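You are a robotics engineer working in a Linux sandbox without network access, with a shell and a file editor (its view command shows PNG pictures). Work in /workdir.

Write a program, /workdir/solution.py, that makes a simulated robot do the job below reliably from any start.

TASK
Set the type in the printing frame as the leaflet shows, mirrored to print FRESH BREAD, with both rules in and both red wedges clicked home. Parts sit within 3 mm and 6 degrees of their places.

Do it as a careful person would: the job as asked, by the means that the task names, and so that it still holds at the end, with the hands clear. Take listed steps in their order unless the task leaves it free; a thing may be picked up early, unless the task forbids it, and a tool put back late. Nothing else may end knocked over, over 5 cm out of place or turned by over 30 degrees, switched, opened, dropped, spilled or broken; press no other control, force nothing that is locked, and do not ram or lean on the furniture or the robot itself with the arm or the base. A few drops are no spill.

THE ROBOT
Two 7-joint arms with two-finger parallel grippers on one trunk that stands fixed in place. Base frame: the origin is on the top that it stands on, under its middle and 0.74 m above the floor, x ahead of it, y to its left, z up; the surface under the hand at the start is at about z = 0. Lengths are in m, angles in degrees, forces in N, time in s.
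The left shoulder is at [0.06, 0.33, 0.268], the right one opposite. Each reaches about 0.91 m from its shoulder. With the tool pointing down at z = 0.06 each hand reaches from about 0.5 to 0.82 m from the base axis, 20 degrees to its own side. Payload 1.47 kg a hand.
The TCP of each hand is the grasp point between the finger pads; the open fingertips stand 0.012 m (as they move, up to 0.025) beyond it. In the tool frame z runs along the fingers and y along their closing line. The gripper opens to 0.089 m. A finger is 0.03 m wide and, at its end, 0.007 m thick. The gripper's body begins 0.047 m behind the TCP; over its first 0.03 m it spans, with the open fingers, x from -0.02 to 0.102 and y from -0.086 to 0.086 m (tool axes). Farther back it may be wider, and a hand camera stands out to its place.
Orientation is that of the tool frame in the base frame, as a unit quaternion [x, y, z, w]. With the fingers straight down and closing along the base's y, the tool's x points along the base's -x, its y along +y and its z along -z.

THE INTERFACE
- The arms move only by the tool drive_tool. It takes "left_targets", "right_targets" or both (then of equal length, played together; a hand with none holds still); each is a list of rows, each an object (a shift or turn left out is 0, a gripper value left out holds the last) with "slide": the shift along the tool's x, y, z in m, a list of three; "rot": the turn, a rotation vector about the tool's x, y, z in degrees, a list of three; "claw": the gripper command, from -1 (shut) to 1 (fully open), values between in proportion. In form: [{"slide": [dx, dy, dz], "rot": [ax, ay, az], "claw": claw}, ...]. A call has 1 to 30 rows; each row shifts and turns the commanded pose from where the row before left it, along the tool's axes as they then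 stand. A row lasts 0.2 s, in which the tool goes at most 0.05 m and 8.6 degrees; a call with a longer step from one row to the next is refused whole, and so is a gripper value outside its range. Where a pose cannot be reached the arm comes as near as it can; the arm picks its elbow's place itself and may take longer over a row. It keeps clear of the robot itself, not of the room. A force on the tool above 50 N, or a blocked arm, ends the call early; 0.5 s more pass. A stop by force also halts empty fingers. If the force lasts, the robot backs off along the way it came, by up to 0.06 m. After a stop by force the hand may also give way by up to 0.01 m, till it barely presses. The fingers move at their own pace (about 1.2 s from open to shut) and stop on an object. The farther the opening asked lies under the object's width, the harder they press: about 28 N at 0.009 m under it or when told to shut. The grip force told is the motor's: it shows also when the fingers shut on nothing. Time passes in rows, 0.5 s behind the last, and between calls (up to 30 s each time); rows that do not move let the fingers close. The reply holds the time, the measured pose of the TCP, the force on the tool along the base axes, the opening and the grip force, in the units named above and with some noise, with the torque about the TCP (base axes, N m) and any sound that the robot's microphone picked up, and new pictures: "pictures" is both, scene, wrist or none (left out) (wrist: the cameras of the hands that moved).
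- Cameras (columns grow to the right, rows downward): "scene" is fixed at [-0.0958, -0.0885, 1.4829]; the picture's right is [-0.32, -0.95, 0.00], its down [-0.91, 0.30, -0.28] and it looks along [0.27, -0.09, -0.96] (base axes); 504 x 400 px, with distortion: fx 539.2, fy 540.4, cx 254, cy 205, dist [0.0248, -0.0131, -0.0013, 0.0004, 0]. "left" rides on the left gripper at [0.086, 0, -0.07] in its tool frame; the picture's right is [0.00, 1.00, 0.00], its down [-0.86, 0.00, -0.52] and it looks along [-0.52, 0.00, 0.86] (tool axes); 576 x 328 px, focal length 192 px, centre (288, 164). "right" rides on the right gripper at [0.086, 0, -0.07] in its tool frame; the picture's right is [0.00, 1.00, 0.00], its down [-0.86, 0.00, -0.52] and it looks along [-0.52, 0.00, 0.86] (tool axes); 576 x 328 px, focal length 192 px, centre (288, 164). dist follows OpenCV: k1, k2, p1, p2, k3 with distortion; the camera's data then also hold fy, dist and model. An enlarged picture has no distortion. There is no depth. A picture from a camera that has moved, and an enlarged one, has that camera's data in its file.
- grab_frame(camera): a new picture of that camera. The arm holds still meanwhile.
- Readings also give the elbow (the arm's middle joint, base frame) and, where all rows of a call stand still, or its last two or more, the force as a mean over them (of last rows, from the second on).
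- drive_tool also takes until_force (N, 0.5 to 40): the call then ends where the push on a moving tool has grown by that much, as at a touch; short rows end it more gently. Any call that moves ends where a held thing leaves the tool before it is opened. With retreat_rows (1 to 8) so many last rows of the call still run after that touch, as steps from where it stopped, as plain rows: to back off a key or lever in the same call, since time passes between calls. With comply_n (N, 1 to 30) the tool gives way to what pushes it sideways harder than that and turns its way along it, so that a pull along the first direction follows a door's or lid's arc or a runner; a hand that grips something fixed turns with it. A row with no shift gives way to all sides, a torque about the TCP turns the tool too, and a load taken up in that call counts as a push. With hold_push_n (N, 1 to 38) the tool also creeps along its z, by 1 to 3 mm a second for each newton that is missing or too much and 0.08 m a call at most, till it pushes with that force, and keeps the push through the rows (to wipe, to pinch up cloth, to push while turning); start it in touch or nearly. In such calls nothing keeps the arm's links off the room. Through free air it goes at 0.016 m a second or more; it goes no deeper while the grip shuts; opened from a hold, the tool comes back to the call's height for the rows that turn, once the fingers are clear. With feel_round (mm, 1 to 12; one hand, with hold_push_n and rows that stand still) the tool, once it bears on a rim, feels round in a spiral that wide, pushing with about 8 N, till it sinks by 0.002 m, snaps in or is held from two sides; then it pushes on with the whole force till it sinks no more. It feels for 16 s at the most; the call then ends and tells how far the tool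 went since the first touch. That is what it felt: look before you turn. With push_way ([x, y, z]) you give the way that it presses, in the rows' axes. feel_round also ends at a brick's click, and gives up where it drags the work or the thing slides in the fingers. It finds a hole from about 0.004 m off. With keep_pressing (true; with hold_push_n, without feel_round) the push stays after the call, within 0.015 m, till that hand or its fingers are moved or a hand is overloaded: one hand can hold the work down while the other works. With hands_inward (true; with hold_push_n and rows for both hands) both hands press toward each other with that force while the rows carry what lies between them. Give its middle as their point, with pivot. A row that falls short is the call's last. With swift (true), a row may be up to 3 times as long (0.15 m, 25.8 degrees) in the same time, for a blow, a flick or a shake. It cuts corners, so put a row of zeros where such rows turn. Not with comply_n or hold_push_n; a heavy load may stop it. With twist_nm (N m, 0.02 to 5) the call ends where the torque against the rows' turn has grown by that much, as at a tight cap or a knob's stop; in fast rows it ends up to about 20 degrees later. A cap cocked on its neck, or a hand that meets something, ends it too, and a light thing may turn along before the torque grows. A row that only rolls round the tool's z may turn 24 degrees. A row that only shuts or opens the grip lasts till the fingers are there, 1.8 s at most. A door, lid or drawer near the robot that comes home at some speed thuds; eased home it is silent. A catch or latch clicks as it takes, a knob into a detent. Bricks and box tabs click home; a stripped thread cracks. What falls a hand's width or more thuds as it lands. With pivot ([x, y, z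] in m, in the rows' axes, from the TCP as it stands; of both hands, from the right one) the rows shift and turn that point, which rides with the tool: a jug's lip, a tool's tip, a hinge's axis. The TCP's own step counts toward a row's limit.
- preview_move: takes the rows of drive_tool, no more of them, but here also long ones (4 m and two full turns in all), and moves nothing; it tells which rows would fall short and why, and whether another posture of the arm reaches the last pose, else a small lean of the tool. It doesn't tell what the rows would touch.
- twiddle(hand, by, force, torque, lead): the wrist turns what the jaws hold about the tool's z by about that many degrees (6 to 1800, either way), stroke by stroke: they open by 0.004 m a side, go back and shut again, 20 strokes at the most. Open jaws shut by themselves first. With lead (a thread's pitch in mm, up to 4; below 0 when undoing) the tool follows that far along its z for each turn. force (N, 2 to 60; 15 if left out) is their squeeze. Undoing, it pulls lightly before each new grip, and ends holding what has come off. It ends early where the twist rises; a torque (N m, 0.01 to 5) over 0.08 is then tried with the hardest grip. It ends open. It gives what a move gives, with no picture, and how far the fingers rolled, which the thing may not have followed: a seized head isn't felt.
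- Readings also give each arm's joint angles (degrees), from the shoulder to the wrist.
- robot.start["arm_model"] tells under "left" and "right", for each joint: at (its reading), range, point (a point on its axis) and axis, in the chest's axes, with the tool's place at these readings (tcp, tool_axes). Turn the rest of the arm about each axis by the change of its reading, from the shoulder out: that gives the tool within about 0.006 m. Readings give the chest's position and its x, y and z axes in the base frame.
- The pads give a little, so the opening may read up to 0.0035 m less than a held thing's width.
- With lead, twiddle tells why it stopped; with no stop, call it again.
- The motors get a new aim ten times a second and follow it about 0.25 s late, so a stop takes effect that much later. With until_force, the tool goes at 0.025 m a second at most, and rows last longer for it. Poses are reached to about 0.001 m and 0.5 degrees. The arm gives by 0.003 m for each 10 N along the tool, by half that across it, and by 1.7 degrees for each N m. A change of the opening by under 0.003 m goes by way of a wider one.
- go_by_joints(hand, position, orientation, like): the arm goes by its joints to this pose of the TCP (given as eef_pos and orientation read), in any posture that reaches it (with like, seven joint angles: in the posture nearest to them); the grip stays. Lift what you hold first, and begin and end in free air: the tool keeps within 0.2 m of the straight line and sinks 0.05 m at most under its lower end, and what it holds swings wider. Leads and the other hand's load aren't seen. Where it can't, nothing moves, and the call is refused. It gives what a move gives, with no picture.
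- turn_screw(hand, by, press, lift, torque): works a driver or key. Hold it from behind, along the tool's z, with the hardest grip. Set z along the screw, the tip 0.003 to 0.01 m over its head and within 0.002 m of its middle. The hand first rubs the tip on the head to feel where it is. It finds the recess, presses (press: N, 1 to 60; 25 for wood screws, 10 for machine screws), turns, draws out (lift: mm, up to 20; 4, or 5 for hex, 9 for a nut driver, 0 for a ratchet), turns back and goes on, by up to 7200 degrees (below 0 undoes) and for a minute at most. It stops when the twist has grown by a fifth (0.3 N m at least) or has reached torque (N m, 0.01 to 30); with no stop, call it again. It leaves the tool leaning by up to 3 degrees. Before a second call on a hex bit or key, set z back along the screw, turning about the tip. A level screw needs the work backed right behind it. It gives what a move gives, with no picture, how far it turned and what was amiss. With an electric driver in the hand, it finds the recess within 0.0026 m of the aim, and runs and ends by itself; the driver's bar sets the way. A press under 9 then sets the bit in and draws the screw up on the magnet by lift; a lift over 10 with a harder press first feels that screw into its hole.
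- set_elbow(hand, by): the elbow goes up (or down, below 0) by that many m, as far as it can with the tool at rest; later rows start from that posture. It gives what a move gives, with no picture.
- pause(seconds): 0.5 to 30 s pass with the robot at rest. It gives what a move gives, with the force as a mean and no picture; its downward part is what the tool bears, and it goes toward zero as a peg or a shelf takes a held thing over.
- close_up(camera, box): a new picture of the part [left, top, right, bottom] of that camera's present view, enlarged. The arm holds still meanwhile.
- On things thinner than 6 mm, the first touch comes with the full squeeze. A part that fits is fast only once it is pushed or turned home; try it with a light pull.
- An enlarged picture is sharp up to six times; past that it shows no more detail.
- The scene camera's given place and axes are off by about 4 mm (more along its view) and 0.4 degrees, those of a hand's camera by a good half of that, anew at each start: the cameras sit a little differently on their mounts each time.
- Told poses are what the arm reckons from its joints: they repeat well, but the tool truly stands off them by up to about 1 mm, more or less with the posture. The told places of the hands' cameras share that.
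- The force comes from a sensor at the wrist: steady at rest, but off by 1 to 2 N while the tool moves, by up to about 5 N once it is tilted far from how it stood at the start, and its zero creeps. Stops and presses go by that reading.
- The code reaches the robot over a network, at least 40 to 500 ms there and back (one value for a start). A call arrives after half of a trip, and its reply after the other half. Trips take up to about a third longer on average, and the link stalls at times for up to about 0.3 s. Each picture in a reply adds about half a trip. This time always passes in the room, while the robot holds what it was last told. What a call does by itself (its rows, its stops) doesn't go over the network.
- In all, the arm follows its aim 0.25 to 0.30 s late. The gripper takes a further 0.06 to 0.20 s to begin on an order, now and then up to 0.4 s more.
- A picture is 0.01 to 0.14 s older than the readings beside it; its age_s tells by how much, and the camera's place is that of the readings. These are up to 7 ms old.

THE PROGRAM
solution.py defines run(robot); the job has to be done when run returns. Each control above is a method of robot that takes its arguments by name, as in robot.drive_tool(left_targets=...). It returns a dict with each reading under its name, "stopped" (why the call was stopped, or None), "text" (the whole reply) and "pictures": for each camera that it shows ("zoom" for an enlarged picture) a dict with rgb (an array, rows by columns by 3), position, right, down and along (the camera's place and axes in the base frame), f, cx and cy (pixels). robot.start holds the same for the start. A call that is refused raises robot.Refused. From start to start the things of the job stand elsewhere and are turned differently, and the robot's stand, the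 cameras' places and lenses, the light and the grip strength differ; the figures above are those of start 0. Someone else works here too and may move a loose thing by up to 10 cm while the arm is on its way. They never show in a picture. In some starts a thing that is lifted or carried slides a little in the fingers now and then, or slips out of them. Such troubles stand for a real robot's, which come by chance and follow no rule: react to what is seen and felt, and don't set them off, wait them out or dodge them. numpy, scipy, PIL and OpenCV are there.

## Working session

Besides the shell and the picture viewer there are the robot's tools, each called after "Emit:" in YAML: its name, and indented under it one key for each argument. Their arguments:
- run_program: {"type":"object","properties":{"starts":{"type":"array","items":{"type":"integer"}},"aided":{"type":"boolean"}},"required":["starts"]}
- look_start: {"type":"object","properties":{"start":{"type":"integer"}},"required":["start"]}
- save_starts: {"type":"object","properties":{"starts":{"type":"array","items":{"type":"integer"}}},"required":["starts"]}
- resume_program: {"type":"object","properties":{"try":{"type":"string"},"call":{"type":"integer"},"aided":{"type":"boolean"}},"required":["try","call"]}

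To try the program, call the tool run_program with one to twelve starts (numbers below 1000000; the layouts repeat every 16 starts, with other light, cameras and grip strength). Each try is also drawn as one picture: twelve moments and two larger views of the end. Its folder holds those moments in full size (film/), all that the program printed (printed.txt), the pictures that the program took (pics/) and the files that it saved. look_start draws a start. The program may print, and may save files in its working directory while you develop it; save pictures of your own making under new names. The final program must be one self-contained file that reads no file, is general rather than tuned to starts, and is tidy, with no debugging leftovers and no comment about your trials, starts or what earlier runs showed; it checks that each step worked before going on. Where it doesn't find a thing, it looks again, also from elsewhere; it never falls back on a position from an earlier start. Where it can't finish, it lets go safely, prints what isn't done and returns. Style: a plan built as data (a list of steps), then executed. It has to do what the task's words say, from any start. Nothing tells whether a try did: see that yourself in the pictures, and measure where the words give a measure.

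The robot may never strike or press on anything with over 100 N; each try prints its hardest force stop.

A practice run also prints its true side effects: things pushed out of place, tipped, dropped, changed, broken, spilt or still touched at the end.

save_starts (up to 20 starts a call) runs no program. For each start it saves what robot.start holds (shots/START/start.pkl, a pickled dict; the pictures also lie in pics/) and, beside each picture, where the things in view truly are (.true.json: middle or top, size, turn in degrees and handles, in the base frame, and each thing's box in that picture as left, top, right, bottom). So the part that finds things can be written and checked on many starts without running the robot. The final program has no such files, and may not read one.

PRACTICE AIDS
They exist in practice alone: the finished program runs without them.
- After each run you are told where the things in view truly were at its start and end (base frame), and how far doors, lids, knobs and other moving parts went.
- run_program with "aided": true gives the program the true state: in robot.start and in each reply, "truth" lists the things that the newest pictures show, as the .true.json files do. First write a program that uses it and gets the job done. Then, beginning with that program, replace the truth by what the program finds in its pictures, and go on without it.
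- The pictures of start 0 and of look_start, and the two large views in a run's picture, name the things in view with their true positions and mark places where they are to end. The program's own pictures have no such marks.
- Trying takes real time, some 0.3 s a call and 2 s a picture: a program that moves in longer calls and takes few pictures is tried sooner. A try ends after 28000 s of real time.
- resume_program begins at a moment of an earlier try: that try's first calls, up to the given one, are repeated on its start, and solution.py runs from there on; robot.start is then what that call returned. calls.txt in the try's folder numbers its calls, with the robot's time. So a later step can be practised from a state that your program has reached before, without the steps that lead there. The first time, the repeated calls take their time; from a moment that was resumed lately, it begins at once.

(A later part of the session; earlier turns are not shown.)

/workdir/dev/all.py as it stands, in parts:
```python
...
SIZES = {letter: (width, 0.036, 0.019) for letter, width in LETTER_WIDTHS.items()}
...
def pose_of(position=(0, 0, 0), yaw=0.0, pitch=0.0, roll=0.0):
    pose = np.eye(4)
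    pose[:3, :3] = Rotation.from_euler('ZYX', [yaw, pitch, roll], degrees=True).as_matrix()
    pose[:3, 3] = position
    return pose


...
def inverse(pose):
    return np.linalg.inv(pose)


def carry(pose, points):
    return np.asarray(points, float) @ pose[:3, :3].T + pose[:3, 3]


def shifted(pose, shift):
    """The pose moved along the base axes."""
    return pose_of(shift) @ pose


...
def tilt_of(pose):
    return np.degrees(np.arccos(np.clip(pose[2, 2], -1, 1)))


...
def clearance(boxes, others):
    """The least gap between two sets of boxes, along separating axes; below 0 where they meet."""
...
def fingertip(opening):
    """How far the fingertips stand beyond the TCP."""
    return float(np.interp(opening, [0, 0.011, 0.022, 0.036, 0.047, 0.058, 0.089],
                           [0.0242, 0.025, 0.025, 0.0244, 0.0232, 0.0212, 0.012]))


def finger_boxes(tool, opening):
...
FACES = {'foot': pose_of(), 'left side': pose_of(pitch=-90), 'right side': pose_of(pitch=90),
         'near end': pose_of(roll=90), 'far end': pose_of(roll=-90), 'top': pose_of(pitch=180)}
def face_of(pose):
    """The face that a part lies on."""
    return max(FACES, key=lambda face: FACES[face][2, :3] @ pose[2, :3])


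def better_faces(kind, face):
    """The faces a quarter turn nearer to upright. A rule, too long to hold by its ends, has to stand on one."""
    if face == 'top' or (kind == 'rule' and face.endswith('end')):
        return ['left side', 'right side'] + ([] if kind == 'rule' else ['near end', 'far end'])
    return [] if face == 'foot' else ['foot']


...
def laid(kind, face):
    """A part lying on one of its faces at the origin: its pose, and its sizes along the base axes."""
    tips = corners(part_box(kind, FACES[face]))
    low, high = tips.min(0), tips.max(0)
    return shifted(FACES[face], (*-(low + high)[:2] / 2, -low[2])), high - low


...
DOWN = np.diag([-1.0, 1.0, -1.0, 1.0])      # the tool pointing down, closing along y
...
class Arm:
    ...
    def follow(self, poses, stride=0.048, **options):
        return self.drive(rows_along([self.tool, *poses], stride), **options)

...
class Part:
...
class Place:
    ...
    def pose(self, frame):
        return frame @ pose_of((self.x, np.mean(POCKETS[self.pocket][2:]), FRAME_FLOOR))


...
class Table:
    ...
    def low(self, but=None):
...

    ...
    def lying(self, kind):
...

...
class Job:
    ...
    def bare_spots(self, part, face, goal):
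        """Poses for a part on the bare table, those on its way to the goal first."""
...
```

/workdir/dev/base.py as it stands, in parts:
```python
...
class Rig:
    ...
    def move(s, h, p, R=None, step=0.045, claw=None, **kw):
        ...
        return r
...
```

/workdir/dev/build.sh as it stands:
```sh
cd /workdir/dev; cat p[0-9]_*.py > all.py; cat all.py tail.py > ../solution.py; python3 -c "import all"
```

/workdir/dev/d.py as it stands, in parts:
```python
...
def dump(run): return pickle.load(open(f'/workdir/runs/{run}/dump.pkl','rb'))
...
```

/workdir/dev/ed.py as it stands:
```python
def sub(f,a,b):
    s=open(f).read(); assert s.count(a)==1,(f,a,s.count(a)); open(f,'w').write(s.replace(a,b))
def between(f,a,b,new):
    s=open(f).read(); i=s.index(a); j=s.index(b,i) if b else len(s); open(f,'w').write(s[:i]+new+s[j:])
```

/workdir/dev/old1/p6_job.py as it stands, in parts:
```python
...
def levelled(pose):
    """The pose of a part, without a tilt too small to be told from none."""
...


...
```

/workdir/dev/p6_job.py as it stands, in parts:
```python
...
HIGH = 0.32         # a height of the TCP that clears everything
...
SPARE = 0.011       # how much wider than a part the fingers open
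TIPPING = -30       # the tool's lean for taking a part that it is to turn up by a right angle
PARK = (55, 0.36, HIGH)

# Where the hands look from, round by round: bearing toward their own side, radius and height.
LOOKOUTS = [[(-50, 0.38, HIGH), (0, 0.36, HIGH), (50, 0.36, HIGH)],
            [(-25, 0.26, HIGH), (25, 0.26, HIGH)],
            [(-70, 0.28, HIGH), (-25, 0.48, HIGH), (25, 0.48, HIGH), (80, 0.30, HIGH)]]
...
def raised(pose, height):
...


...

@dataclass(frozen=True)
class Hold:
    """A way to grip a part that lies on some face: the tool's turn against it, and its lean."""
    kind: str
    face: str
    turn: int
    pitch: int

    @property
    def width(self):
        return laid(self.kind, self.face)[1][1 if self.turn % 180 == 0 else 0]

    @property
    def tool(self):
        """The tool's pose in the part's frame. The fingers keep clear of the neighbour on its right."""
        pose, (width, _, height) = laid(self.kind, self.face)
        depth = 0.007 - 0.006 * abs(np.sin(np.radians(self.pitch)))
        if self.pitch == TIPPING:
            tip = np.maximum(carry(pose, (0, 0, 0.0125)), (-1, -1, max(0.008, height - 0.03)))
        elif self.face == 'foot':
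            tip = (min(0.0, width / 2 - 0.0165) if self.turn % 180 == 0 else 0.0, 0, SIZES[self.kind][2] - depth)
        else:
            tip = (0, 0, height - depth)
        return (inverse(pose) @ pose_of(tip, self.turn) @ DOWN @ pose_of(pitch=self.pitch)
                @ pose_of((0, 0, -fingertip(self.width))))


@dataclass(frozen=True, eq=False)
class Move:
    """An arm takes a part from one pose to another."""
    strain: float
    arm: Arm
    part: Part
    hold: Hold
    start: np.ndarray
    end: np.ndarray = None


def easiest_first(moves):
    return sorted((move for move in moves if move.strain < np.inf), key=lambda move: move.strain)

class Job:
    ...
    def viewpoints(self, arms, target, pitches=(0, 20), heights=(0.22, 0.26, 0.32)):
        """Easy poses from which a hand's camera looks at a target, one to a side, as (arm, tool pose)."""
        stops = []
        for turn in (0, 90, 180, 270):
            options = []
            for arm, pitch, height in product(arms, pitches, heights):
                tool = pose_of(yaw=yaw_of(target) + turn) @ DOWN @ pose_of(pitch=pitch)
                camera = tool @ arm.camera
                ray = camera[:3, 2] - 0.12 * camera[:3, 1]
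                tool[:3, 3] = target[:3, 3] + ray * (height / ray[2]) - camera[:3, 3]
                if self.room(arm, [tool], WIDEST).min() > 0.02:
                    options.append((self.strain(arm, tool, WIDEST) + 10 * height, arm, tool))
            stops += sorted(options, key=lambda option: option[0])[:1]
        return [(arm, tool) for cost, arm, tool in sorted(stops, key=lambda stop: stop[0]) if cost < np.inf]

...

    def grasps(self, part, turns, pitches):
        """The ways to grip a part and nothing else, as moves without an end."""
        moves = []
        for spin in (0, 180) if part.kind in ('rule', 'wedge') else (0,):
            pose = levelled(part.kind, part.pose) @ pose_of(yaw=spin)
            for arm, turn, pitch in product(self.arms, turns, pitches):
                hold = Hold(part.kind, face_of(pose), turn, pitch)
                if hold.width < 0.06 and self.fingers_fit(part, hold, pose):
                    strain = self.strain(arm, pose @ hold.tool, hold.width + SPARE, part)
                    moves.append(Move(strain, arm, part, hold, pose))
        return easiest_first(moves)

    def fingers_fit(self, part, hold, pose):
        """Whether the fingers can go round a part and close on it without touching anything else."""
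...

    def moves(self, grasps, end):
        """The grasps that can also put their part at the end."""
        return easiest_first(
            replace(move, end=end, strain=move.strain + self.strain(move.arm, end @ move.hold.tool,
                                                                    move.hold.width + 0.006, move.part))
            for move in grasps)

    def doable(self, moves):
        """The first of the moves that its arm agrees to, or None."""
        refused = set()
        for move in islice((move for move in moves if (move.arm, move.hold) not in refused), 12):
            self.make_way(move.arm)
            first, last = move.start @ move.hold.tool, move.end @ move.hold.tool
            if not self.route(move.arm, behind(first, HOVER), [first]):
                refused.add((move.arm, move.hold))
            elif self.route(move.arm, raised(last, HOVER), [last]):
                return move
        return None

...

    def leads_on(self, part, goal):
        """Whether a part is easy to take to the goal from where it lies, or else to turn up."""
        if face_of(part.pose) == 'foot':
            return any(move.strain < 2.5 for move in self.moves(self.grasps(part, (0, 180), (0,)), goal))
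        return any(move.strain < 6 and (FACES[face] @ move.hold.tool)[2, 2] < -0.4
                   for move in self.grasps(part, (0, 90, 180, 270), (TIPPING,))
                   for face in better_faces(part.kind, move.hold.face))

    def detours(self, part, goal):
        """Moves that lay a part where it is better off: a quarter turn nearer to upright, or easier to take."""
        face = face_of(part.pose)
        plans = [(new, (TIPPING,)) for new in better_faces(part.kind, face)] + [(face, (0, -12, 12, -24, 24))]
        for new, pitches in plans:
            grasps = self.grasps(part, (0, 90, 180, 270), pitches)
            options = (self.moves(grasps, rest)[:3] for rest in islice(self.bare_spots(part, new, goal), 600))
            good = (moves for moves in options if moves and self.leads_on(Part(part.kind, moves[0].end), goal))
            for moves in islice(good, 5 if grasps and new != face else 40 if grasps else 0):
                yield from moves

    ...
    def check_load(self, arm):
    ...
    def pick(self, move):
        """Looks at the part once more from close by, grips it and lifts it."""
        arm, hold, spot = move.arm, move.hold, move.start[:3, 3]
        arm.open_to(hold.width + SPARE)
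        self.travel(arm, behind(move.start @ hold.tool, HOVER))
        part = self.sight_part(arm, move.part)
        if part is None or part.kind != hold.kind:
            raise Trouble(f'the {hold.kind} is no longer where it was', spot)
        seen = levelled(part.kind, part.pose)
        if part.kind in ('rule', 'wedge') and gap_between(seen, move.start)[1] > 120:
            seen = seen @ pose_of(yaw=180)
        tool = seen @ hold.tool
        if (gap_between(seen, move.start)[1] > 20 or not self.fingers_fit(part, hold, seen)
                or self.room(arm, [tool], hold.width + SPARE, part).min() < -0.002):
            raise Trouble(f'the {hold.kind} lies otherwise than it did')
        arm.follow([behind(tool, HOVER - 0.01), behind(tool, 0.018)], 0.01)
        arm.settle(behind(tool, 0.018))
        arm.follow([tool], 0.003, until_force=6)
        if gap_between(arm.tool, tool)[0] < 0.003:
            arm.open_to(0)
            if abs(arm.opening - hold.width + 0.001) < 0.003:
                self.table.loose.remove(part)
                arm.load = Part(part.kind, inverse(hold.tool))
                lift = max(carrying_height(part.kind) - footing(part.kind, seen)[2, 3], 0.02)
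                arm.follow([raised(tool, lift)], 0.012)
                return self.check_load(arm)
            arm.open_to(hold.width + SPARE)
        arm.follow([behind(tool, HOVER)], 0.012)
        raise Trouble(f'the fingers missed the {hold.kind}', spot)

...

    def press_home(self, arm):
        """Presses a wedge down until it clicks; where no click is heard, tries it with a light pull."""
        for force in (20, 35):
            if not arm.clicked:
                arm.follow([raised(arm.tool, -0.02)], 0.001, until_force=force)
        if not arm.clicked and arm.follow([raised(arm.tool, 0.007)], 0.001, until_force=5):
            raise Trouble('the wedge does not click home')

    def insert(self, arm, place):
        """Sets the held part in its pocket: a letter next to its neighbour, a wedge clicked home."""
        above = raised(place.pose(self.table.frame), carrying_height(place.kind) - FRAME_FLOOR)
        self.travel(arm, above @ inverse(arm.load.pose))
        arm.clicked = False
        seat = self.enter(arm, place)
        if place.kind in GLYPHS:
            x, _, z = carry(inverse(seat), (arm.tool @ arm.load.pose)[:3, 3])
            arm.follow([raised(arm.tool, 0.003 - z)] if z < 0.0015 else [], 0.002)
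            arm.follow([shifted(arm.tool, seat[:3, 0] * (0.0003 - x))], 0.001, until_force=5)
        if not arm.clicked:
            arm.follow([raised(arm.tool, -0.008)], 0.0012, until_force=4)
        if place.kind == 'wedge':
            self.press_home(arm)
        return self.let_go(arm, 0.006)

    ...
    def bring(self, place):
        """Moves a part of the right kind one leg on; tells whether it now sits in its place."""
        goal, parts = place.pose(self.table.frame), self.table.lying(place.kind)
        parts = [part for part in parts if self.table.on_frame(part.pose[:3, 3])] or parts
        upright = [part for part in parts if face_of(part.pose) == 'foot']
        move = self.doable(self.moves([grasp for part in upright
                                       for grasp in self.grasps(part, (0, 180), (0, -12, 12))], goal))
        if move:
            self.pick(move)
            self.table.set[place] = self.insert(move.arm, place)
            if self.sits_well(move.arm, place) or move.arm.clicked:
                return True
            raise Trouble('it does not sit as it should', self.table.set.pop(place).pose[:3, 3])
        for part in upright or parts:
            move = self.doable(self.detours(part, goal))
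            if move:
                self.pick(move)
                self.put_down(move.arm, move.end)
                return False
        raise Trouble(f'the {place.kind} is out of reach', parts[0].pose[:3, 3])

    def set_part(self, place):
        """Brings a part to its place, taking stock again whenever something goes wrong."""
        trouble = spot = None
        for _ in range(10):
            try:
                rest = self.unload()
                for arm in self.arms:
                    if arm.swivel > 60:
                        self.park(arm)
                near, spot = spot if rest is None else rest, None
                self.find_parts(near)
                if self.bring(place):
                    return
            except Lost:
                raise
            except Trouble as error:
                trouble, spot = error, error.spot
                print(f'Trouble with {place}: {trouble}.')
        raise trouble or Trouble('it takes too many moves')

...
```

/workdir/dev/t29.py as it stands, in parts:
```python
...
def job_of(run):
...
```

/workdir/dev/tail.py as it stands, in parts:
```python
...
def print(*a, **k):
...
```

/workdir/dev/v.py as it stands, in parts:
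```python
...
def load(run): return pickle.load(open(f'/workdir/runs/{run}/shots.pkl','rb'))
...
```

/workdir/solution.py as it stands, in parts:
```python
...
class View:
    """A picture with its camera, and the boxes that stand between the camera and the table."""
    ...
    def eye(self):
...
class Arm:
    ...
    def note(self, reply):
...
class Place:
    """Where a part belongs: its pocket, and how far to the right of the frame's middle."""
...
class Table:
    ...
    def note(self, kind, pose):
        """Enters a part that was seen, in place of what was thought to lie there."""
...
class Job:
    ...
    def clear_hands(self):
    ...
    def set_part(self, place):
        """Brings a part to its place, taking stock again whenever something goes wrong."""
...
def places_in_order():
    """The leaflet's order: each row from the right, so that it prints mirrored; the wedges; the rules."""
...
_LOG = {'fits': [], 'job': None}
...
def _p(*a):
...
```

View /tmp/a.png

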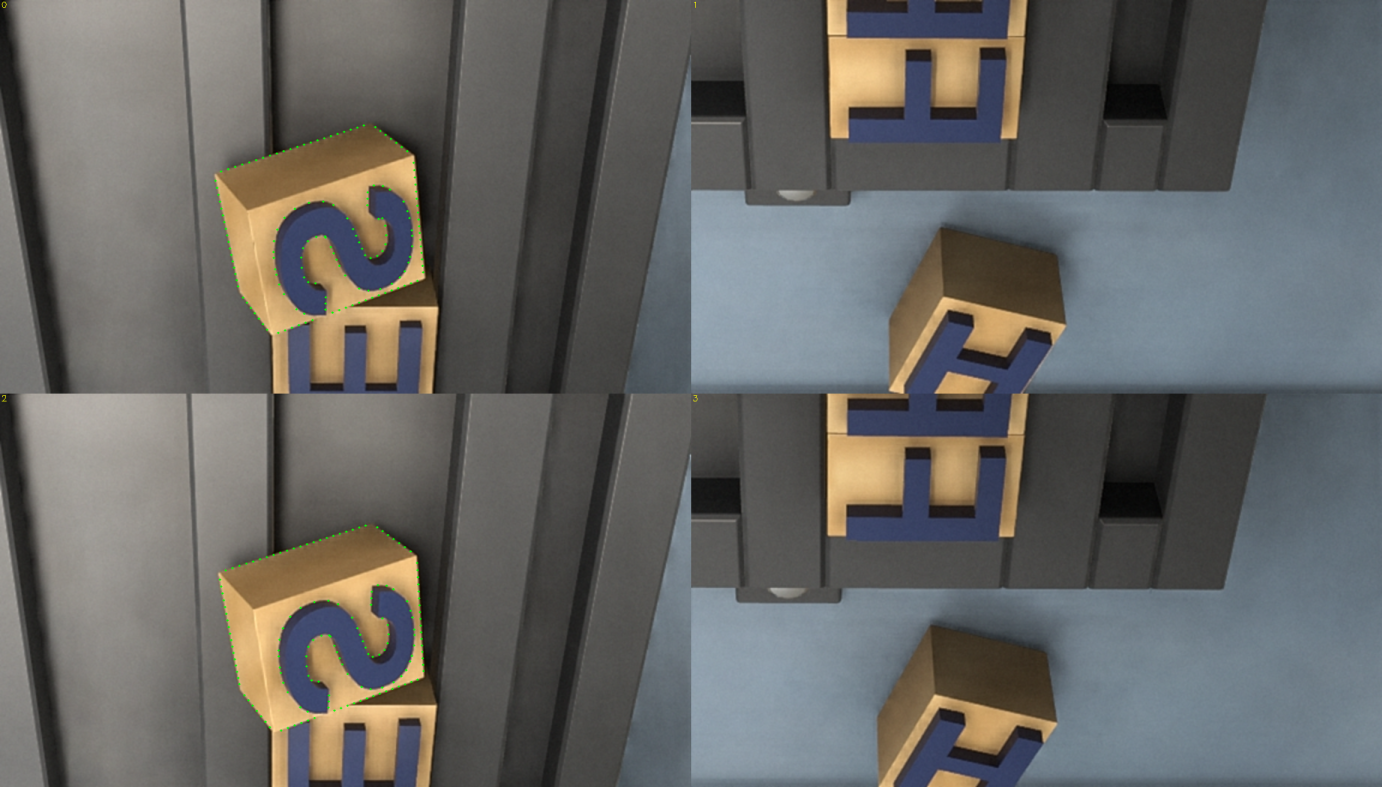

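```bash
cd /workdir/dev; python3 - <<'E'
from ed import *
f='p6_job.py'
between(f,'@dataclass(frozen=True)\nclass Hold:','@dataclass(frozen=True, eq=False)\nclass Move','''@dataclass(frozen=True)
class Hold:
    """A way to grip a part that lies on some face: the tool's turn against it, and its lean.

    The other entries make do in a tight spot: pads aslant to the part, a shallow grip, or one off the middle.
    """
    kind: str
    face: str
    turn: int
    pitch: int
    slant: int = 0
    depth: float = 0.007
    slide: float = 0.0

    @property
    def width(self):
        return laid(self.kind, self.face)[1][1 if self.turn % 180 == 0 else 0]

    @property
    def tool(self):
        """The tool's pose in the part's frame before the fingers close."""
        return self.tool_at(self.slant)

    @property
    def closed(self):
        """The same once the pads have squared the part."""
        return self.tool_at(0)

    def tool_at(self, slant):
        """The fingers keep clear of where a letter's right neighbour will be."""
        pose, (width, _, height) = laid(self.kind, self.face)
        depth = self.depth + np.abs(np.sin(np.radians([self.pitch, self.slant]))) @ (-0.006, self.width / 2)
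        if self.pitch == TIPPING:
            tip = np.maximum(carry(pose, (0, 0, 0.0125)), (-1, -1, max(0.008, height - 0.03)))
        elif self.face == 'foot':
            tip = (min(0.0, width / 2 - 0.0165) if self.turn % 180 == 0 else 0.0, 0, SIZES[self.kind][2] - depth)
        else:
            tip = (0, 0, height - depth)
        return (inverse(pose) @ pose_of(tip, self.turn) @ DOWN @ pose_of(pitch=self.pitch, roll=slant)
                @ pose_of((self.slide, 0, -fingertip(self.width))))


''')
sub(f,'''PARK = (55, 0.36, HIGH)
''','''PARK = (55, 0.36, HIGH)
TURNS, PITCHES = (0, 90, 180, 270), (0, -12, 12, -24, 24)
MAKESHIFTS = [list(product((-15, 15, -28, 28), [0.007], [0.0])),
              list(product((0, -15, 15, -28, 28), (0.007, 0.0042), (0.0, -0.009, 0.009)))]
''')
sub(f,"    def grasps(self, part, turns, pitches):","    def grasps(self, part, turns, pitches, makeshifts=((),)):")
sub(f,'''            for arm, turn, pitch in product(self.arms, turns, pitches):
                hold = Hold(part.kind, face_of(pose), turn, pitch)
                if hold.width < 0.06 and self.fingers_fit(part, hold, pose):
                    strain = self.strain(arm, pose @ hold.tool, hold.width + SPARE, part)
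                    moves.append(Move(strain, arm, part, hold, pose))
''','''            for turn, pitch, makeshift in product(turns, pitches, makeshifts):
                hold = Hold(part.kind, face_of(pose), turn, pitch, *makeshift)
                if hold.width < 0.06 and self.fingers_fit(part, hold, pose):
                    moves += [Move(self.strain(arm, pose @ hold.tool, hold.width + SPARE, part), arm, part, hold, pose)
                              for arm in self.arms]
''')
sub(f,"self.strain(move.arm, end @ move.hold.tool,","self.strain(move.arm, end @ move.hold.closed,")
sub(f,"move.start @ move.hold.tool, move.end @ move.hold.tool","move.start @ move.hold.tool, move.end @ move.hold.closed")
sub(f,"self.grasps(part, (0, 90, 180, 270), (TIPPING,))","self.grasps(part, TURNS, (TIPPING,))")
sub(f,'''        plans = [(new, (TIPPING,)) for new in better_faces(part.kind, face)] + [(face, (0, -12, 12, -24, 24))]
        for new, pitches in plans:
            grasps = self.grasps(part, (0, 90, 180, 270), pitches)
''','''        plans = [(new, (TIPPING,), [()]) for new in better_faces(part.kind, face)]
        for new, pitches, makeshifts in plans + [(face, PITCHES, makeshifts) for makeshifts in ([()], *MAKESHIFTS)]:
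            grasps = self.grasps(part, TURNS, pitches, makeshifts)[:40]
''')
sub(f,"        for turn in (0, 90, 180, 270):\n","        for turn in TURNS:\n")
sub(f,"if abs(arm.opening - hold.width + 0.001) < 0.003:","if -0.004 < arm.opening - hold.width < (0.008 if hold.slant else 0.002):")
sub(f,"arm.load = Part(part.kind, inverse(hold.tool))","arm.load = Part(part.kind, inverse(hold.closed))")
sub(f,"        for part in upright or parts:\n","        for part in reversed(upright or parts):\n")
sub(f,"        for _ in range(10):\n            try:","        for _ in range(14):\n            try:")
E
sh build.sh; cat > t30.py <<'E'
from t29 import *
job,D=job_of('018_start20'); T=job.table; S=T.lying('S')[0]
t=time.time()
goal=[p for p in job.places if p.kind=='S'][0].pose(T.frame)
for m in islice(job.detours(S,goal),6): print('%.1f'%m.strain,m.arm.side,m.hold,m.end[:3,3],'tooltilt %.0f'%(180-tilt_of(m.start@m.hold.tool)),'%.1fs'%(time.time()-t))
E
python3 t30.py
```

```text
(no output)
```

```bash
cd /workdir/dev; cat > t30.py <<'E'
from t29 import *
job,D=job_of('018_start20'); T=job.table; S=T.lying('S')[0]
t=time.time()
goal=[p for p in job.places if p.kind=='S'][0].pose(T.frame)
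for ms in MAKESHIFTS:
    g=job.grasps(S,TURNS,PITCHES,ms); print(len(g),time.time()-t)
    for m in g[:5]: print('%.1f'%m.strain,m.arm.side,m.hold)
for sl in (0,15,28,-15,-28):
  for d in (0.007,0.0042):
    h=Hold('S','foot',0,0,sl,d); f=[x for sp in (-0.004,SPARE) for x in finger_boxes(S.pose@h.tool,h.width+sp)]
    print(sl,d,'%.1f'%(1000*clearance(f,T.low(S))),'tilt %.0f'%(180-tilt_of(S.pose@h.tool)),[round(job.strain(a,S.pose@h.tool,h.width+SPARE,S),1) for a in job.arms])
print(len(list(islice(job.bare_spots(S,'foot',goal),50))))
E
python3 t30.py
```

```text
0 0.07695269584655762
120 0.8084490299224854
0.7 left Hold(kind='S', face='foot', turn=180, pitch=0, slant=28, depth=0.0042, slide=0.0)
0.7 left Hold(kind='S', face='foot', turn=180, pitch=0, slant=28, depth=0.0042, slide=-0.009)
0.8 right Hold(kind='S', face='foot', turn=0, pitch=0, slant=-28, depth=0.0042, slide=0.009)
0.8 right Hold(kind='S', face='foot', turn=0, pitch=0, slant=-28, depth=0.0042, slide=0.0)
1.1 left Hold(kind='S', face='foot', turn=180, pitch=12, slant=28, depth=0.0042, slide=0.009)
0 0.007 -4.4 tilt 24 [inf, inf]
0 0.0042 -1.9 tilt 24 [inf, inf]
15 0.007 -12.7 tilt 39 [inf, inf]
15 0.0042 -13.1 tilt 39 [inf, inf]
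28 0.007 -17.8 tilt 52 [inf, inf]
28 0.0042 -15.2 tilt 52 [inf, inf]
-15 0.007 -1.2 tilt 9 [inf, inf]
-15 0.0042 1.4 tilt 9 [2.1, 1.3]
-28 0.007 -2.8 tilt 5 [inf, inf]
-28 0.0042 -0.3 tilt 5 [1.6, 0.8]
50
```

```bash
cd /workdir/dev; python3 - <<'E'
from ed import *
f='p6_job.py'
sub(f,'''    def grasps(self, part, turns, pitches, makeshifts=((),)):
        """The ways to grip a part and nothing else, as moves without an end."""''','''    def grasps(self, part, lying, turns, pitches, makeshifts=((),)):
        """The ways to grip a part in some pose and nothing else, as moves without an end."""''')
sub(f,"pose = levelled(part.kind, part.pose) @ pose_of(yaw=spin)","pose = levelled(part.kind, lying) @ pose_of(yaw=spin)")
between(f,"    def leads_on(self","    def detours(self",'''    def leads_on(self, part, rest, goal):
        """Whether a part would be easy to take to the goal from a resting place, or else to turn up."""
        if face_of(rest) == 'foot':
            return any(move.strain < 2.5 for move in self.moves(self.grasps(part, rest, (0, 180), (0,)), goal))
        return any(move.strain < 6 and (FACES[face] @ move.hold.tool)[2, 2] < -0.4
                   for move in self.grasps(part, rest, TURNS, (TIPPING,))
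                   for face in better_faces(part.kind, move.hold.face))

''')
sub(f,"self.grasps(part, TURNS, pitches, makeshifts)[:40]","self.grasps(part, part.pose, TURNS, pitches, makeshifts)[:40]")
sub(f,"self.leads_on(Part(part.kind, moves[0].end), goal)","self.leads_on(part, moves[0].end, goal)")
sub(f,"self.grasps(part, (0, 180), (0, -12, 12))","self.grasps(part, part.pose, (0, 180), PITCHES[:3])")
E
sh build.sh; cat > t30.py <<'E'
from t29 import *
job,D=job_of('018_start20'); T=job.table; S=T.lying('S')[0]
t=time.time()
goal=[p for p in job.places if p.kind=='S'][0].pose(T.frame)
for m in islice(job.detours(S,goal),6): print('%.1f'%m.strain,m.arm.side,m.hold,m.end[:3,3],'tooltilt %.0f'%(180-tilt_of(m.start@m.hold.tool)),'%.1fs'%(time.time()-t))
E
python3 t30.py; grep -n "" ../runs/018_start20/calls.txt | awk '$2>368 && $2<395' | head -30
```

```text
1.4 left Hold(kind='S', face='foot', turn=180, pitch=0, slant=28, depth=0.0042, slide=0.0) [0.38 0.15 0.  ] tooltilt 5 1.1s
1.4 left Hold(kind='S', face='foot', turn=180, pitch=0, slant=28, depth=0.0042, slide=-0.009) [0.38 0.15 0.  ] tooltilt 5 1.1s
1.5 right Hold(kind='S', face='foot', turn=180, pitch=0, slant=28, depth=0.0042, slide=0.0) [0.38 0.15 0.  ] tooltilt 5 1.1s
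0.8 right Hold(kind='S', face='foot', turn=0, pitch=0, slant=-28, depth=0.0042, slide=0.009) [0.38 0.15 0.  ] tooltilt 5 1.2s
0.8 right Hold(kind='S', face='foot', turn=0, pitch=0, slant=-28, depth=0.0042, slide=0.0) [0.38 0.15 0.  ] tooltilt 5 1.2s
0.9 left Hold(kind='S', face='foot', turn=180, pitch=0, slant=28, depth=0.0042, slide=0.0) [0.38 0.15 0.  ] tooltilt 5 1.2s
312:312 368.8 s drive_tool
313:313 370.0 s drive_tool
314:314 371.8 s drive_tool
315:315 372.1 s preview_move
316:316 376.9 s drive_tool
317:317 377.1 s preview_move
318:318 382.5 s drive_tool
319:319 384.2 s drive_tool
320:320 384.4 s close_up
321:321 384.8 s close_up
322:322 385.2 s close_up
323:323 385.8 s preview_move
324:324 391.2 s drive_tool
325:325 391.5 s preview_move
```

Emit:
save_starts:
  starts: [20]

```text
shots/20: start.pkl, pics/000_scene.true.json, pics/000_right.true.json, pics/000_left.true.json
```

```bash
cd /workdir/dev; cat > res.py <<'E'

# ---- harness: goes on from the end state of an earlier try
def run(robot):
    robot.start = pickle.load(open('/workdir/shots/%d/start.pkl' % START, 'rb'))
    job = Job(robot, places_in_order())
    reply = robot.pause(seconds=0.5)
    D = pickle.load(open('/workdir/runs/%s/dump.pkl' % RUN, 'rb'))
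    T = job.table
    T.frame, T.leaflet = D['frame'], D['leaflet']
    T.loose = [Part(k, p) for k, p in D['loose']]
    T.set = {Place(k, po, x): Part(k, p) for k, po, x, p in D['set']}
    for p in D['pics']:
        t = p['told']
        if p['who'][0] == 'scan':
            T.views.append(View(dict(rgb=cv2.imdecode(p['jpg'], -1), position=t[:3, 3], right=t[:3, 0], down=t[:3, 1], along=t[:3, 2], f=p['f'], cx=p['centre'][0] + .5, cy=p['centre'][1] + .5), p['mount'], p['screens']))
    mounts = []
    for p in D['pics']:
        if not np.allclose(p['mount'], np.eye(4)) and not any(np.allclose(p['mount'], m) for m in mounts): mounts.append(p['mount'])
    for a in job.arms:
        a.note(reply)
        line = [l for l in open('/workdir/runs/%s/log.txt' % RUN) if 'mount' in l][job.arms.index(a)]
        first = np.array(line.split('[')[1].split(']')[0].split(), float) / 1000
        a.mount = min(mounts, key=lambda m: np.linalg.norm(m[:3, 3] - first))
    try:
        for place in [p for p in job.places if p not in T.set][:COUNT]:
            job.set_part(place)
        job.clear_hands()
    except Exception:
        _p(traceback.format_exc()); raise
    finally:
        pickle.dump(dict(pics=_PICS, fits=_LOG['fits'], frame=T.frame, leaflet=T.leaflet, loose=[(p.kind, p.pose) for p in T.loose], set=[(k.kind, k.pocket, k.x, p.pose) for k, p in T.set.items()]), open('dump.pkl', 'wb'))
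E
sh build.sh; cat res.py >> ../solution.py; echo "START, RUN, COUNT = 20, '018_start20', 1" >> ../solution.py
```

```text
(no output)
```

Emit:
resume_program:
  try: "018_start20"
  call: 314
  aided: true

```text
start 20: the program ran to its end; ended at 498 s after 78 calls; force stops 0; side effects: none; picture: runs/020_start20/film.png
truly, at the start (base frame, m): letter f block middle [0.307, -0.39, 0.016], turned 120.0 degrees; letter r block middle [0.381, -0.402, 0.016], turned 153.0 degrees; letter e block middle [0.125, -0.193, 0.012], turned -3.0 degrees; letter s block middle [0.154, 0.071, 0.012], turned 35.0 degrees; letter h block middle [0.351, -0.162, 0.012], turned -19.0 degrees; letter b block middle [0.331, -0.505, 0.012], turned 150.0 degrees; letter r block middle [0.422, -0.32, 0.016], turned 114.0 degrees; letter e block middle [0.305, 0.351, 0.016], turned 107.0 degrees; letter a block middle [0.371, 0.343, 0.016], turned -173.0 degrees; letter d block middle [0.482, 0.075, 0.012], turned -161.0 degrees; line rule middle [0.46, -0.066, 0.012], turned -73.0 degrees; line rule middle [0.11, -0.088, 0.012], turned -21.0 degrees; locking wedge middle [0.519, -0.262, 0.011], turned -168.0 degrees; locking wedge middle [0.134, 0.131, 0.011], turned -171.0 degrees; leaflet middle [0.64, -0.007, 0.133], turned -87.0 degrees; printed proof pad middle [0.64, -0.42, 0.003], turned -95.0 degrees
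truly, at the end (base frame, m): letter f block middle [0.337, -0.069, 0.02], turned -90.0 degrees; letter r block middle [0.381, -0.402, 0.016], turned 153.0 degrees; letter e block middle [0.125, -0.193, 0.012], turned -3.0 degrees; letter s block middle [0.337, 0.02, 0.02], turned -90.0 degrees; letter h block middle [0.351, -0.162, 0.012], turned -19.0 degrees; letter b block middle [0.331, -0.505, 0.012], turned 150.0 degrees; letter r block middle [0.337, -0.039, 0.02], turned -90.0 degrees; letter e block middle [0.336, -0.009, 0.02], turned -90.0 degrees; letter a block middle [0.371, 0.342, 0.016], turned -173.0 degrees; letter d block middle [0.482, 0.075, 0.012], turned -161.0 degrees; line rule middle [0.46, -0.066, 0.012], turned -73.0 degrees; line rule middle [0.11, -0.088, 0.012], turned -21.0 degrees; locking wedge middle [0.519, -0.262, 0.011], turned -168.0 degrees; locking wedge middle [0.134, 0.131, 0.011], turned -171.0 degrees; type tray middle [0.264, 0.328, 0.006], turned -85.0 degrees; type tray middle [0.355, -0.325, 0.006], turned -90.0 degrees
Trouble with the S in the far row: it does not sit as it should.
```

```bash
cd /workdir/runs; ls; cut -c1-230 020_start20/log.txt
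```

```text
002_start1
003_start3
004_start3
005_start7
006_start7
007_start0
007_start1
007_start13
007_start15
007_start2
007_start4
007_start7
007_start9
008_start3
008_start7
009_start3
010_start7
011_start3
011_start4
011_start7
011_start9
012_start7
013_start0
013_start1
013_start2
013_start3
013_start4
013_start5
013_start6
013_start8
014_start1
015_start1
016_start9
017_start1
017_start5
018_start18
018_start20
020_start20
> set_part (the S in the far row) t=373 cpu=1 sw [50, 20]
> find_parts (None) t=373 cpu=1 sw [50, 20]
> pick (Move(1.4 left Hold(kind='S', face='foot', turn=180, pitch=0, slant=28, depth=0.0042, slide=0.0) <0.3261 0.0228 0.0154 y-80.8 t24.0> <0.3800 0.1500 0.0000 y90.0 t0.0>)) t=373 cpu=2 sw [50, 20]
    sketch S [0] {'height': 0.0005} 0.934 foot <0.3259 0.0233 0.0154 y-80.5 t24.1>
    drive 6 {'until_force': 6} <0.3266 0.0239 0.0462 y97.1 t174.0> F [-0.2, -0.2, -0.9] w 0.0468  
> put_down (left, <0.3800 0.1500 0.0000 y90.0 t0.0>) t=385 cpu=2 sw [52, 20]
    drive 14 {'until_force': 4} <0.3799 0.1483 0.0397 y-89.8 t179.6> F [-0.3, -0.4, -0.2] w 0.0385 row 9 (left hand): TOUCH 
> find_parts (None) t=399 cpu=2 sw [35, 20]
> pick (Move(0.7 left Hold(kind='S', face='foot', turn=180, pitch=0, slant=0, depth=0.007, slide=0.0) <0.3800 0.1500 0.0000 y90.0 t0.0> <0.3379 0.0202 0.0080 y-90.1 t0.0>)) t=399 cpu=2 sw [35, 20]
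  < identify (left, type, [0.38 0.15 0.  ]) -> Part(S <0.3880 0.1516 0.0001 y90.1 t0.2>)
    drive 6 {'until_force': 6} <0.3880 0.1498 0.0366 y-89.8 t179.7> F [-0.4, -0.4, -0.7] w 0.0473  
> insert (left, the S in the far row) t=410 cpu=2 sw [34, 20]
    fit sight_load S pic 2 [0.43 0.11 0.11] [ 0.06  0.41 -0.  ] sup 0.84
    fit sight_frame frame pic 3 [ 1.3  -0.31  0.06] [-0.23  0.04 -0.11] sup 0.89
    drive 4 {'until_force': 6} <0.3377 0.0246 0.0599 y89.6 t179.3> F [-0.2, -0.2, -0.7] w 0.0359  
    settle [-0.04 -0.23 -0.26] [-0.12  0.19  0.15] 0.9s
    drive 10 {'until_force': 8} <0.3377 0.0243 0.0537 y89.6 t179.2> F [-0.9, 0.1, -0.9] w 0.0359 row 8 (left hand): TOUCH 
    drive 3 {'hold_push_n': 8, 'feel_round': 2.5} <0.3367 0.0265 0.0448 y90.5 t179.1> F [4.7, -3.2, 4.5] w 0.0359  ['the left tool went since the first touch: [-0.0012, 0.0026, 0.0]']
    drive 6 {'until_force': 5} <0.3368 0.0269 0.0449 y89.8 t179.5> F [0.9, -0.6, -0.6] w 0.0359 row 6 (left hand): TOUCH 
    drive 7 {'until_force': 4} <0.3368 0.0269 0.0448 y89.8 t179.5> F [0.0, -0.2, -0.1] w 0.0359 row 3 (left hand): TOUCH 
  < insert  -> Part(S <0.3366 0.0247 0.0085 y-90.2 t0.4>)
    fit sight_frame frame pic 4 [ 0.38 -0.17  0.18] [-0.11  0.07 -0.11] sup 0.67
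    fit shows_seated S pic 5 [-0.19  0.23  0.45] [ 0.34 -0.6   0.04] sup 1.00
  < sits_well (left, the S in the far row) -> False
## Trouble with the S in the far row: it does not sit as it should.
> find_parts ([0.34 0.02 0.01]) t=450 cpu=3 sw [48, 20]
  < identify (right, type, [0.34 0.03 0.01]) -> Part(S <0.3371 0.0257 0.0084 y-90.1 t0.6>)
  < identify (right, type, [ 0.36 -0.11  0.  ]) -> None
> pick (Move(0.1 right Hold(kind='S', face='foot', turn=0, pitch=0, slant=0, depth=0.007, slide=0.0) <0.3371 0.0257 0.0084 y-90.1 t0.0> <0.3379 0.0202 0.0080 y-90.1 t0.0>)) t=463 cpu=4 sw [4, 74]
  < identify (right, type, [0.34 0.03 0.01]) -> Part(S <0.3373 0.0255 0.0082 y-89.9 t0.3>)
    drive 6 {'until_force': 6} <0.3370 0.0266 0.0451 y-90.0 t179.8> F [-0.3, 0.2, 0.1] w 0.0476  
> insert (right, the S in the far row) t=476 cpu=4 sw [4, 60]
    fit sight_load S pic 10 [-0.05  0.68 -0.59] [ 0.13 -0.08 -0.06] sup 0.77
    fit sight_frame frame pic 11 [-0.06 -0.08 -0.03] [-0.32  0.07 -0.  ] sup 0.75
    drive 4 {'until_force': 6} <0.3376 0.0264 0.0595 y-90.0 t179.5> F [-0.3, 0.2, -0.4] w 0.0359  
    settle [-0.45 -0.21 -0.46] [ 0.03 -0.31 -0.09] 0.9s
    drive 10 {'until_force': 8} <0.3376 0.0251 0.0478 y-90.2 t179.4> F [-0.4, 0.1, -0.4] w 0.0359  
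    drive 4 {'until_force': 5} <0.3372 0.0212 0.0483 y-90.0 t179.5> F [-0.3, 0.3, -0.3] w 0.0359  
    drive 7 {'until_force': 4} <0.3373 0.0217 0.0454 y-90.2 t179.5> F [-0.5, -0.3, 0.5] w 0.0359 row 5 (right hand): TOUCH 
  < insert  -> Part(S <0.3377 0.0200 0.0084 y-90.2 t0.4>)
    fit sight_frame frame pic 12 [ 0.01  0.14 -0.16] [-0.24  0.01  0.  ] sup 0.80
    fit shows_seated S pic 13 [-0.61  0.34  0.25] [0.18 1.24 0.11] sup 1.00
  < sits_well (right, the S in the far row) -> True
```

```bash
cd /workdir/runs; for r in 012* 013* 017* 018* 020*; do echo $r $(grep -c '> insert' $r/log.txt) $(grep -c feel_round $r/log.txt); done; grep -B7 -A4 feel_round 017*/log.txt 018*/log.txt | cut -c1-220 | grep -v "sight_load.*sup 0.[0-4]" | awk '!s[$0]++' | head -70; grep mount 018_start20/log.txt | cut -c1-330
```

```text
012_start7 15 5
013_start0 14 5
013_start1 7 1
013_start2 14 3
013_start3 14 0
013_start4 17 0
013_start5 18 0
013_start6 16 4
013_start8 14 2
017_start1 14 0
017_start5 10 0
018_start18 23 1
018_start20 7 1
020_start20 2 1
018_start18/log.txt-    drive 6 {'until_force': 6} <0.2953 -0.3592 0.0370 y142.1 t179.6> F [-0.1, 0.1, -0.4] w 0.0468  
018_start18/log.txt-> insert (right, the R in the far row) t=159 cpu=14 sw [19, 16]
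018_start18/log.txt-    fit sight_load R pic 67 [ 0.79  0.51 -0.05] [0.19 0.16 0.48] sup 0.76
018_start18/log.txt-    fit sight_frame frame pic 68 [ 0.16 -0.39 -0.09] [-0.16 -0.1  -0.01] sup 0.90
018_start18/log.txt-    drive 4 {'until_force': 6} <0.3380 -0.2347 0.0595 y-90.3 t179.8> F [-0.2, 0.1, -0.4] w 0.036  
018_start18/log.txt-    settle [ 0.29  0.09 -0.25] [-0.18  0.1   0.14] 0.8s
018_start18/log.txt-    drive 10 {'until_force': 8} <0.3380 -0.2345 0.0540 y-90.3 t179.8> F [-0.7, -0.1, -0.5] w 0.036 row 7 (right hand): TOUCH 
018_start18/log.txt:    drive 3 {'hold_push_n': 8, 'feel_round': 2.5} <0.3376 -0.2326 0.0445 y-89.4 t179.5> F [-1.3, 0.5, 0.6] w 0.036 row 3 (right hand): it sank and bears again, or is held from two sides ['the right to
018_start18/log.txt-    drive 7 {'until_force': 5} <0.3374 -0.2387 0.0473 y-89.5 t179.5> F [-0.8, 2.0, -0.4] w 0.036  
018_start18/log.txt-    drive 7 {'until_force': 4} <0.3374 -0.2385 0.0444 y-89.4 t179.4> F [-0.2, 0.8, 0.4] w 0.036 row 5 (right hand): TOUCH 
018_start18/log.txt-  < insert  -> Part(R <0.3383 -0.2398 0.0079 y-88.9 t0.9>)
018_start18/log.txt-    fit sight_frame frame pic 69 [ 0.04 -0.39 -0.11] [-0.03 -0.12 -0.05] sup 0.91
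--
018_start20/log.txt-    drive 7 {'until_force': 6} <0.3707 0.2667 0.0412 y-153.5 t179.8> F [-0.6, -0.2, -0.7] w 0.0473  
018_start20/log.txt-> insert (left, the E in the far row) t=316 cpu=22 sw [42, 20]
018_start20/log.txt-    fit sight_load E pic 131 [-0.71  0.29 -0.45] [ 0.07 -0.04  0.21] sup 0.87
018_start20/log.txt-    fit sight_frame frame pic 132 [-0.08 -0.14  0.  ] [-0.19  0.01 -0.07] sup 0.60
018_start20/log.txt-    drive 4 {'until_force': 6} <0.3373 -0.0052 0.0602 y89.8 t179.6> F [-0.8, -0.4, -0.8] w 0.0359  
018_start20/log.txt-    settle [ 0.44 -0.29 -0.34] [-0.14 -0.03 -0.26] 3.8s
018_start20/log.txt-    drive 10 {'until_force': 8} <0.3377 -0.0051 0.0540 y89.7 t179.7> F [-0.9, -0.5, -0.7] w 0.0359 row 9 (left hand): TOUCH 
018_start20/log.txt:    drive 3 {'hold_push_n': 8, 'feel_round': 2.5} <0.3360 -0.0029 0.0451 y90.0 t178.9> F [-0.6, 0.0, 0.8] w 0.0359 row 3 (left hand): it sank and bears again, or is held from two sides ['the left tool
018_start20/log.txt-    drive 6 {'until_force': 5} <0.3358 -0.0074 0.0474 y89.8 t178.9> F [0.3, -0.2, -0.8] w 0.0359  
018_start20/log.txt-    drive 7 {'until_force': 4} <0.3360 -0.0087 0.0448 y89.8 t178.9> F [-0.1, -0.4, 0.0] w 0.0359 row 5 (left hand): TOUCH 
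018_start20/log.txt-  < insert  -> Part(E <0.3370 -0.0103 0.0080 y-90.0 t1.2>)
018_start20/log.txt-    fit sight_frame frame pic 133 [ 0.96 -0.1   0.02] [-0.14  0.07 -0.11] sup 0.87
   mount 4 [ 1.38 -1.31 -2.71] [-0.04  0.19  0.08] frame <0.3104 -0.0003 0.0000 y-90.3 t0.0> res [(0.2, -0.2, 0.2), (-0.3, 0.2, -0.0), (0.3, -0.2, -0.4), (-0.2, 0.1, 0.2)] leaflet <0.5489 -0.0255 0.0000 y-87.2 t0.0>
   mount 4 [-1.33 -0.34  3.52] [ 0.07 -0.06 -0.02] frame <0.3105 0.0000 0.0000 y-90.1 t0.0> res [(-0.6, 0.1, 0.2), (0.4, 0.2, 0.0), (-0.1, 0.0, -0.0), (0.2, -0.3, -0.2)] leaflet <0.5489 -0.0255 0.0000 y-87.2 t0.0>
```

```bash
cd /workdir/dev; python3 - <<'E'
from ed import *
f='p6_job.py'
sub(f,'''    def press_home(self, arm):''','''    def close_gap(self, arm, seat):
        """Slides the held letter along its row, just off the floor, up to its neighbour."""
        for _ in range(3):
            x, _, z = carry(inverse(seat), (arm.tool @ arm.load.pose)[:3, 3])
            if x > -0.0012:
                return
            arm.follow([raised(arm.tool, 0.003 - z)] if z < 0.0015 else [], 0.002)
            arm.follow([shifted(arm.tool, seat[:3, 0] * (0.0003 - x))], 0.001, until_force=5)
            self.check_load(arm)

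    def press_home(self, arm):''')
sub(f,'''            x, _, z = carry(inverse(seat), (arm.tool @ arm.load.pose)[:3, 3])
            arm.follow([raised(arm.tool, 0.003 - z)] if z < 0.0015 else [], 0.002)
            arm.follow([shifted(arm.tool, seat[:3, 0] * (0.0003 - x))], 0.001, until_force=5)
        if not arm.clicked:
''','''            self.close_gap(arm, seat)
        if not arm.clicked:
''')
E
sh build.sh
```

```text
(no output)
```

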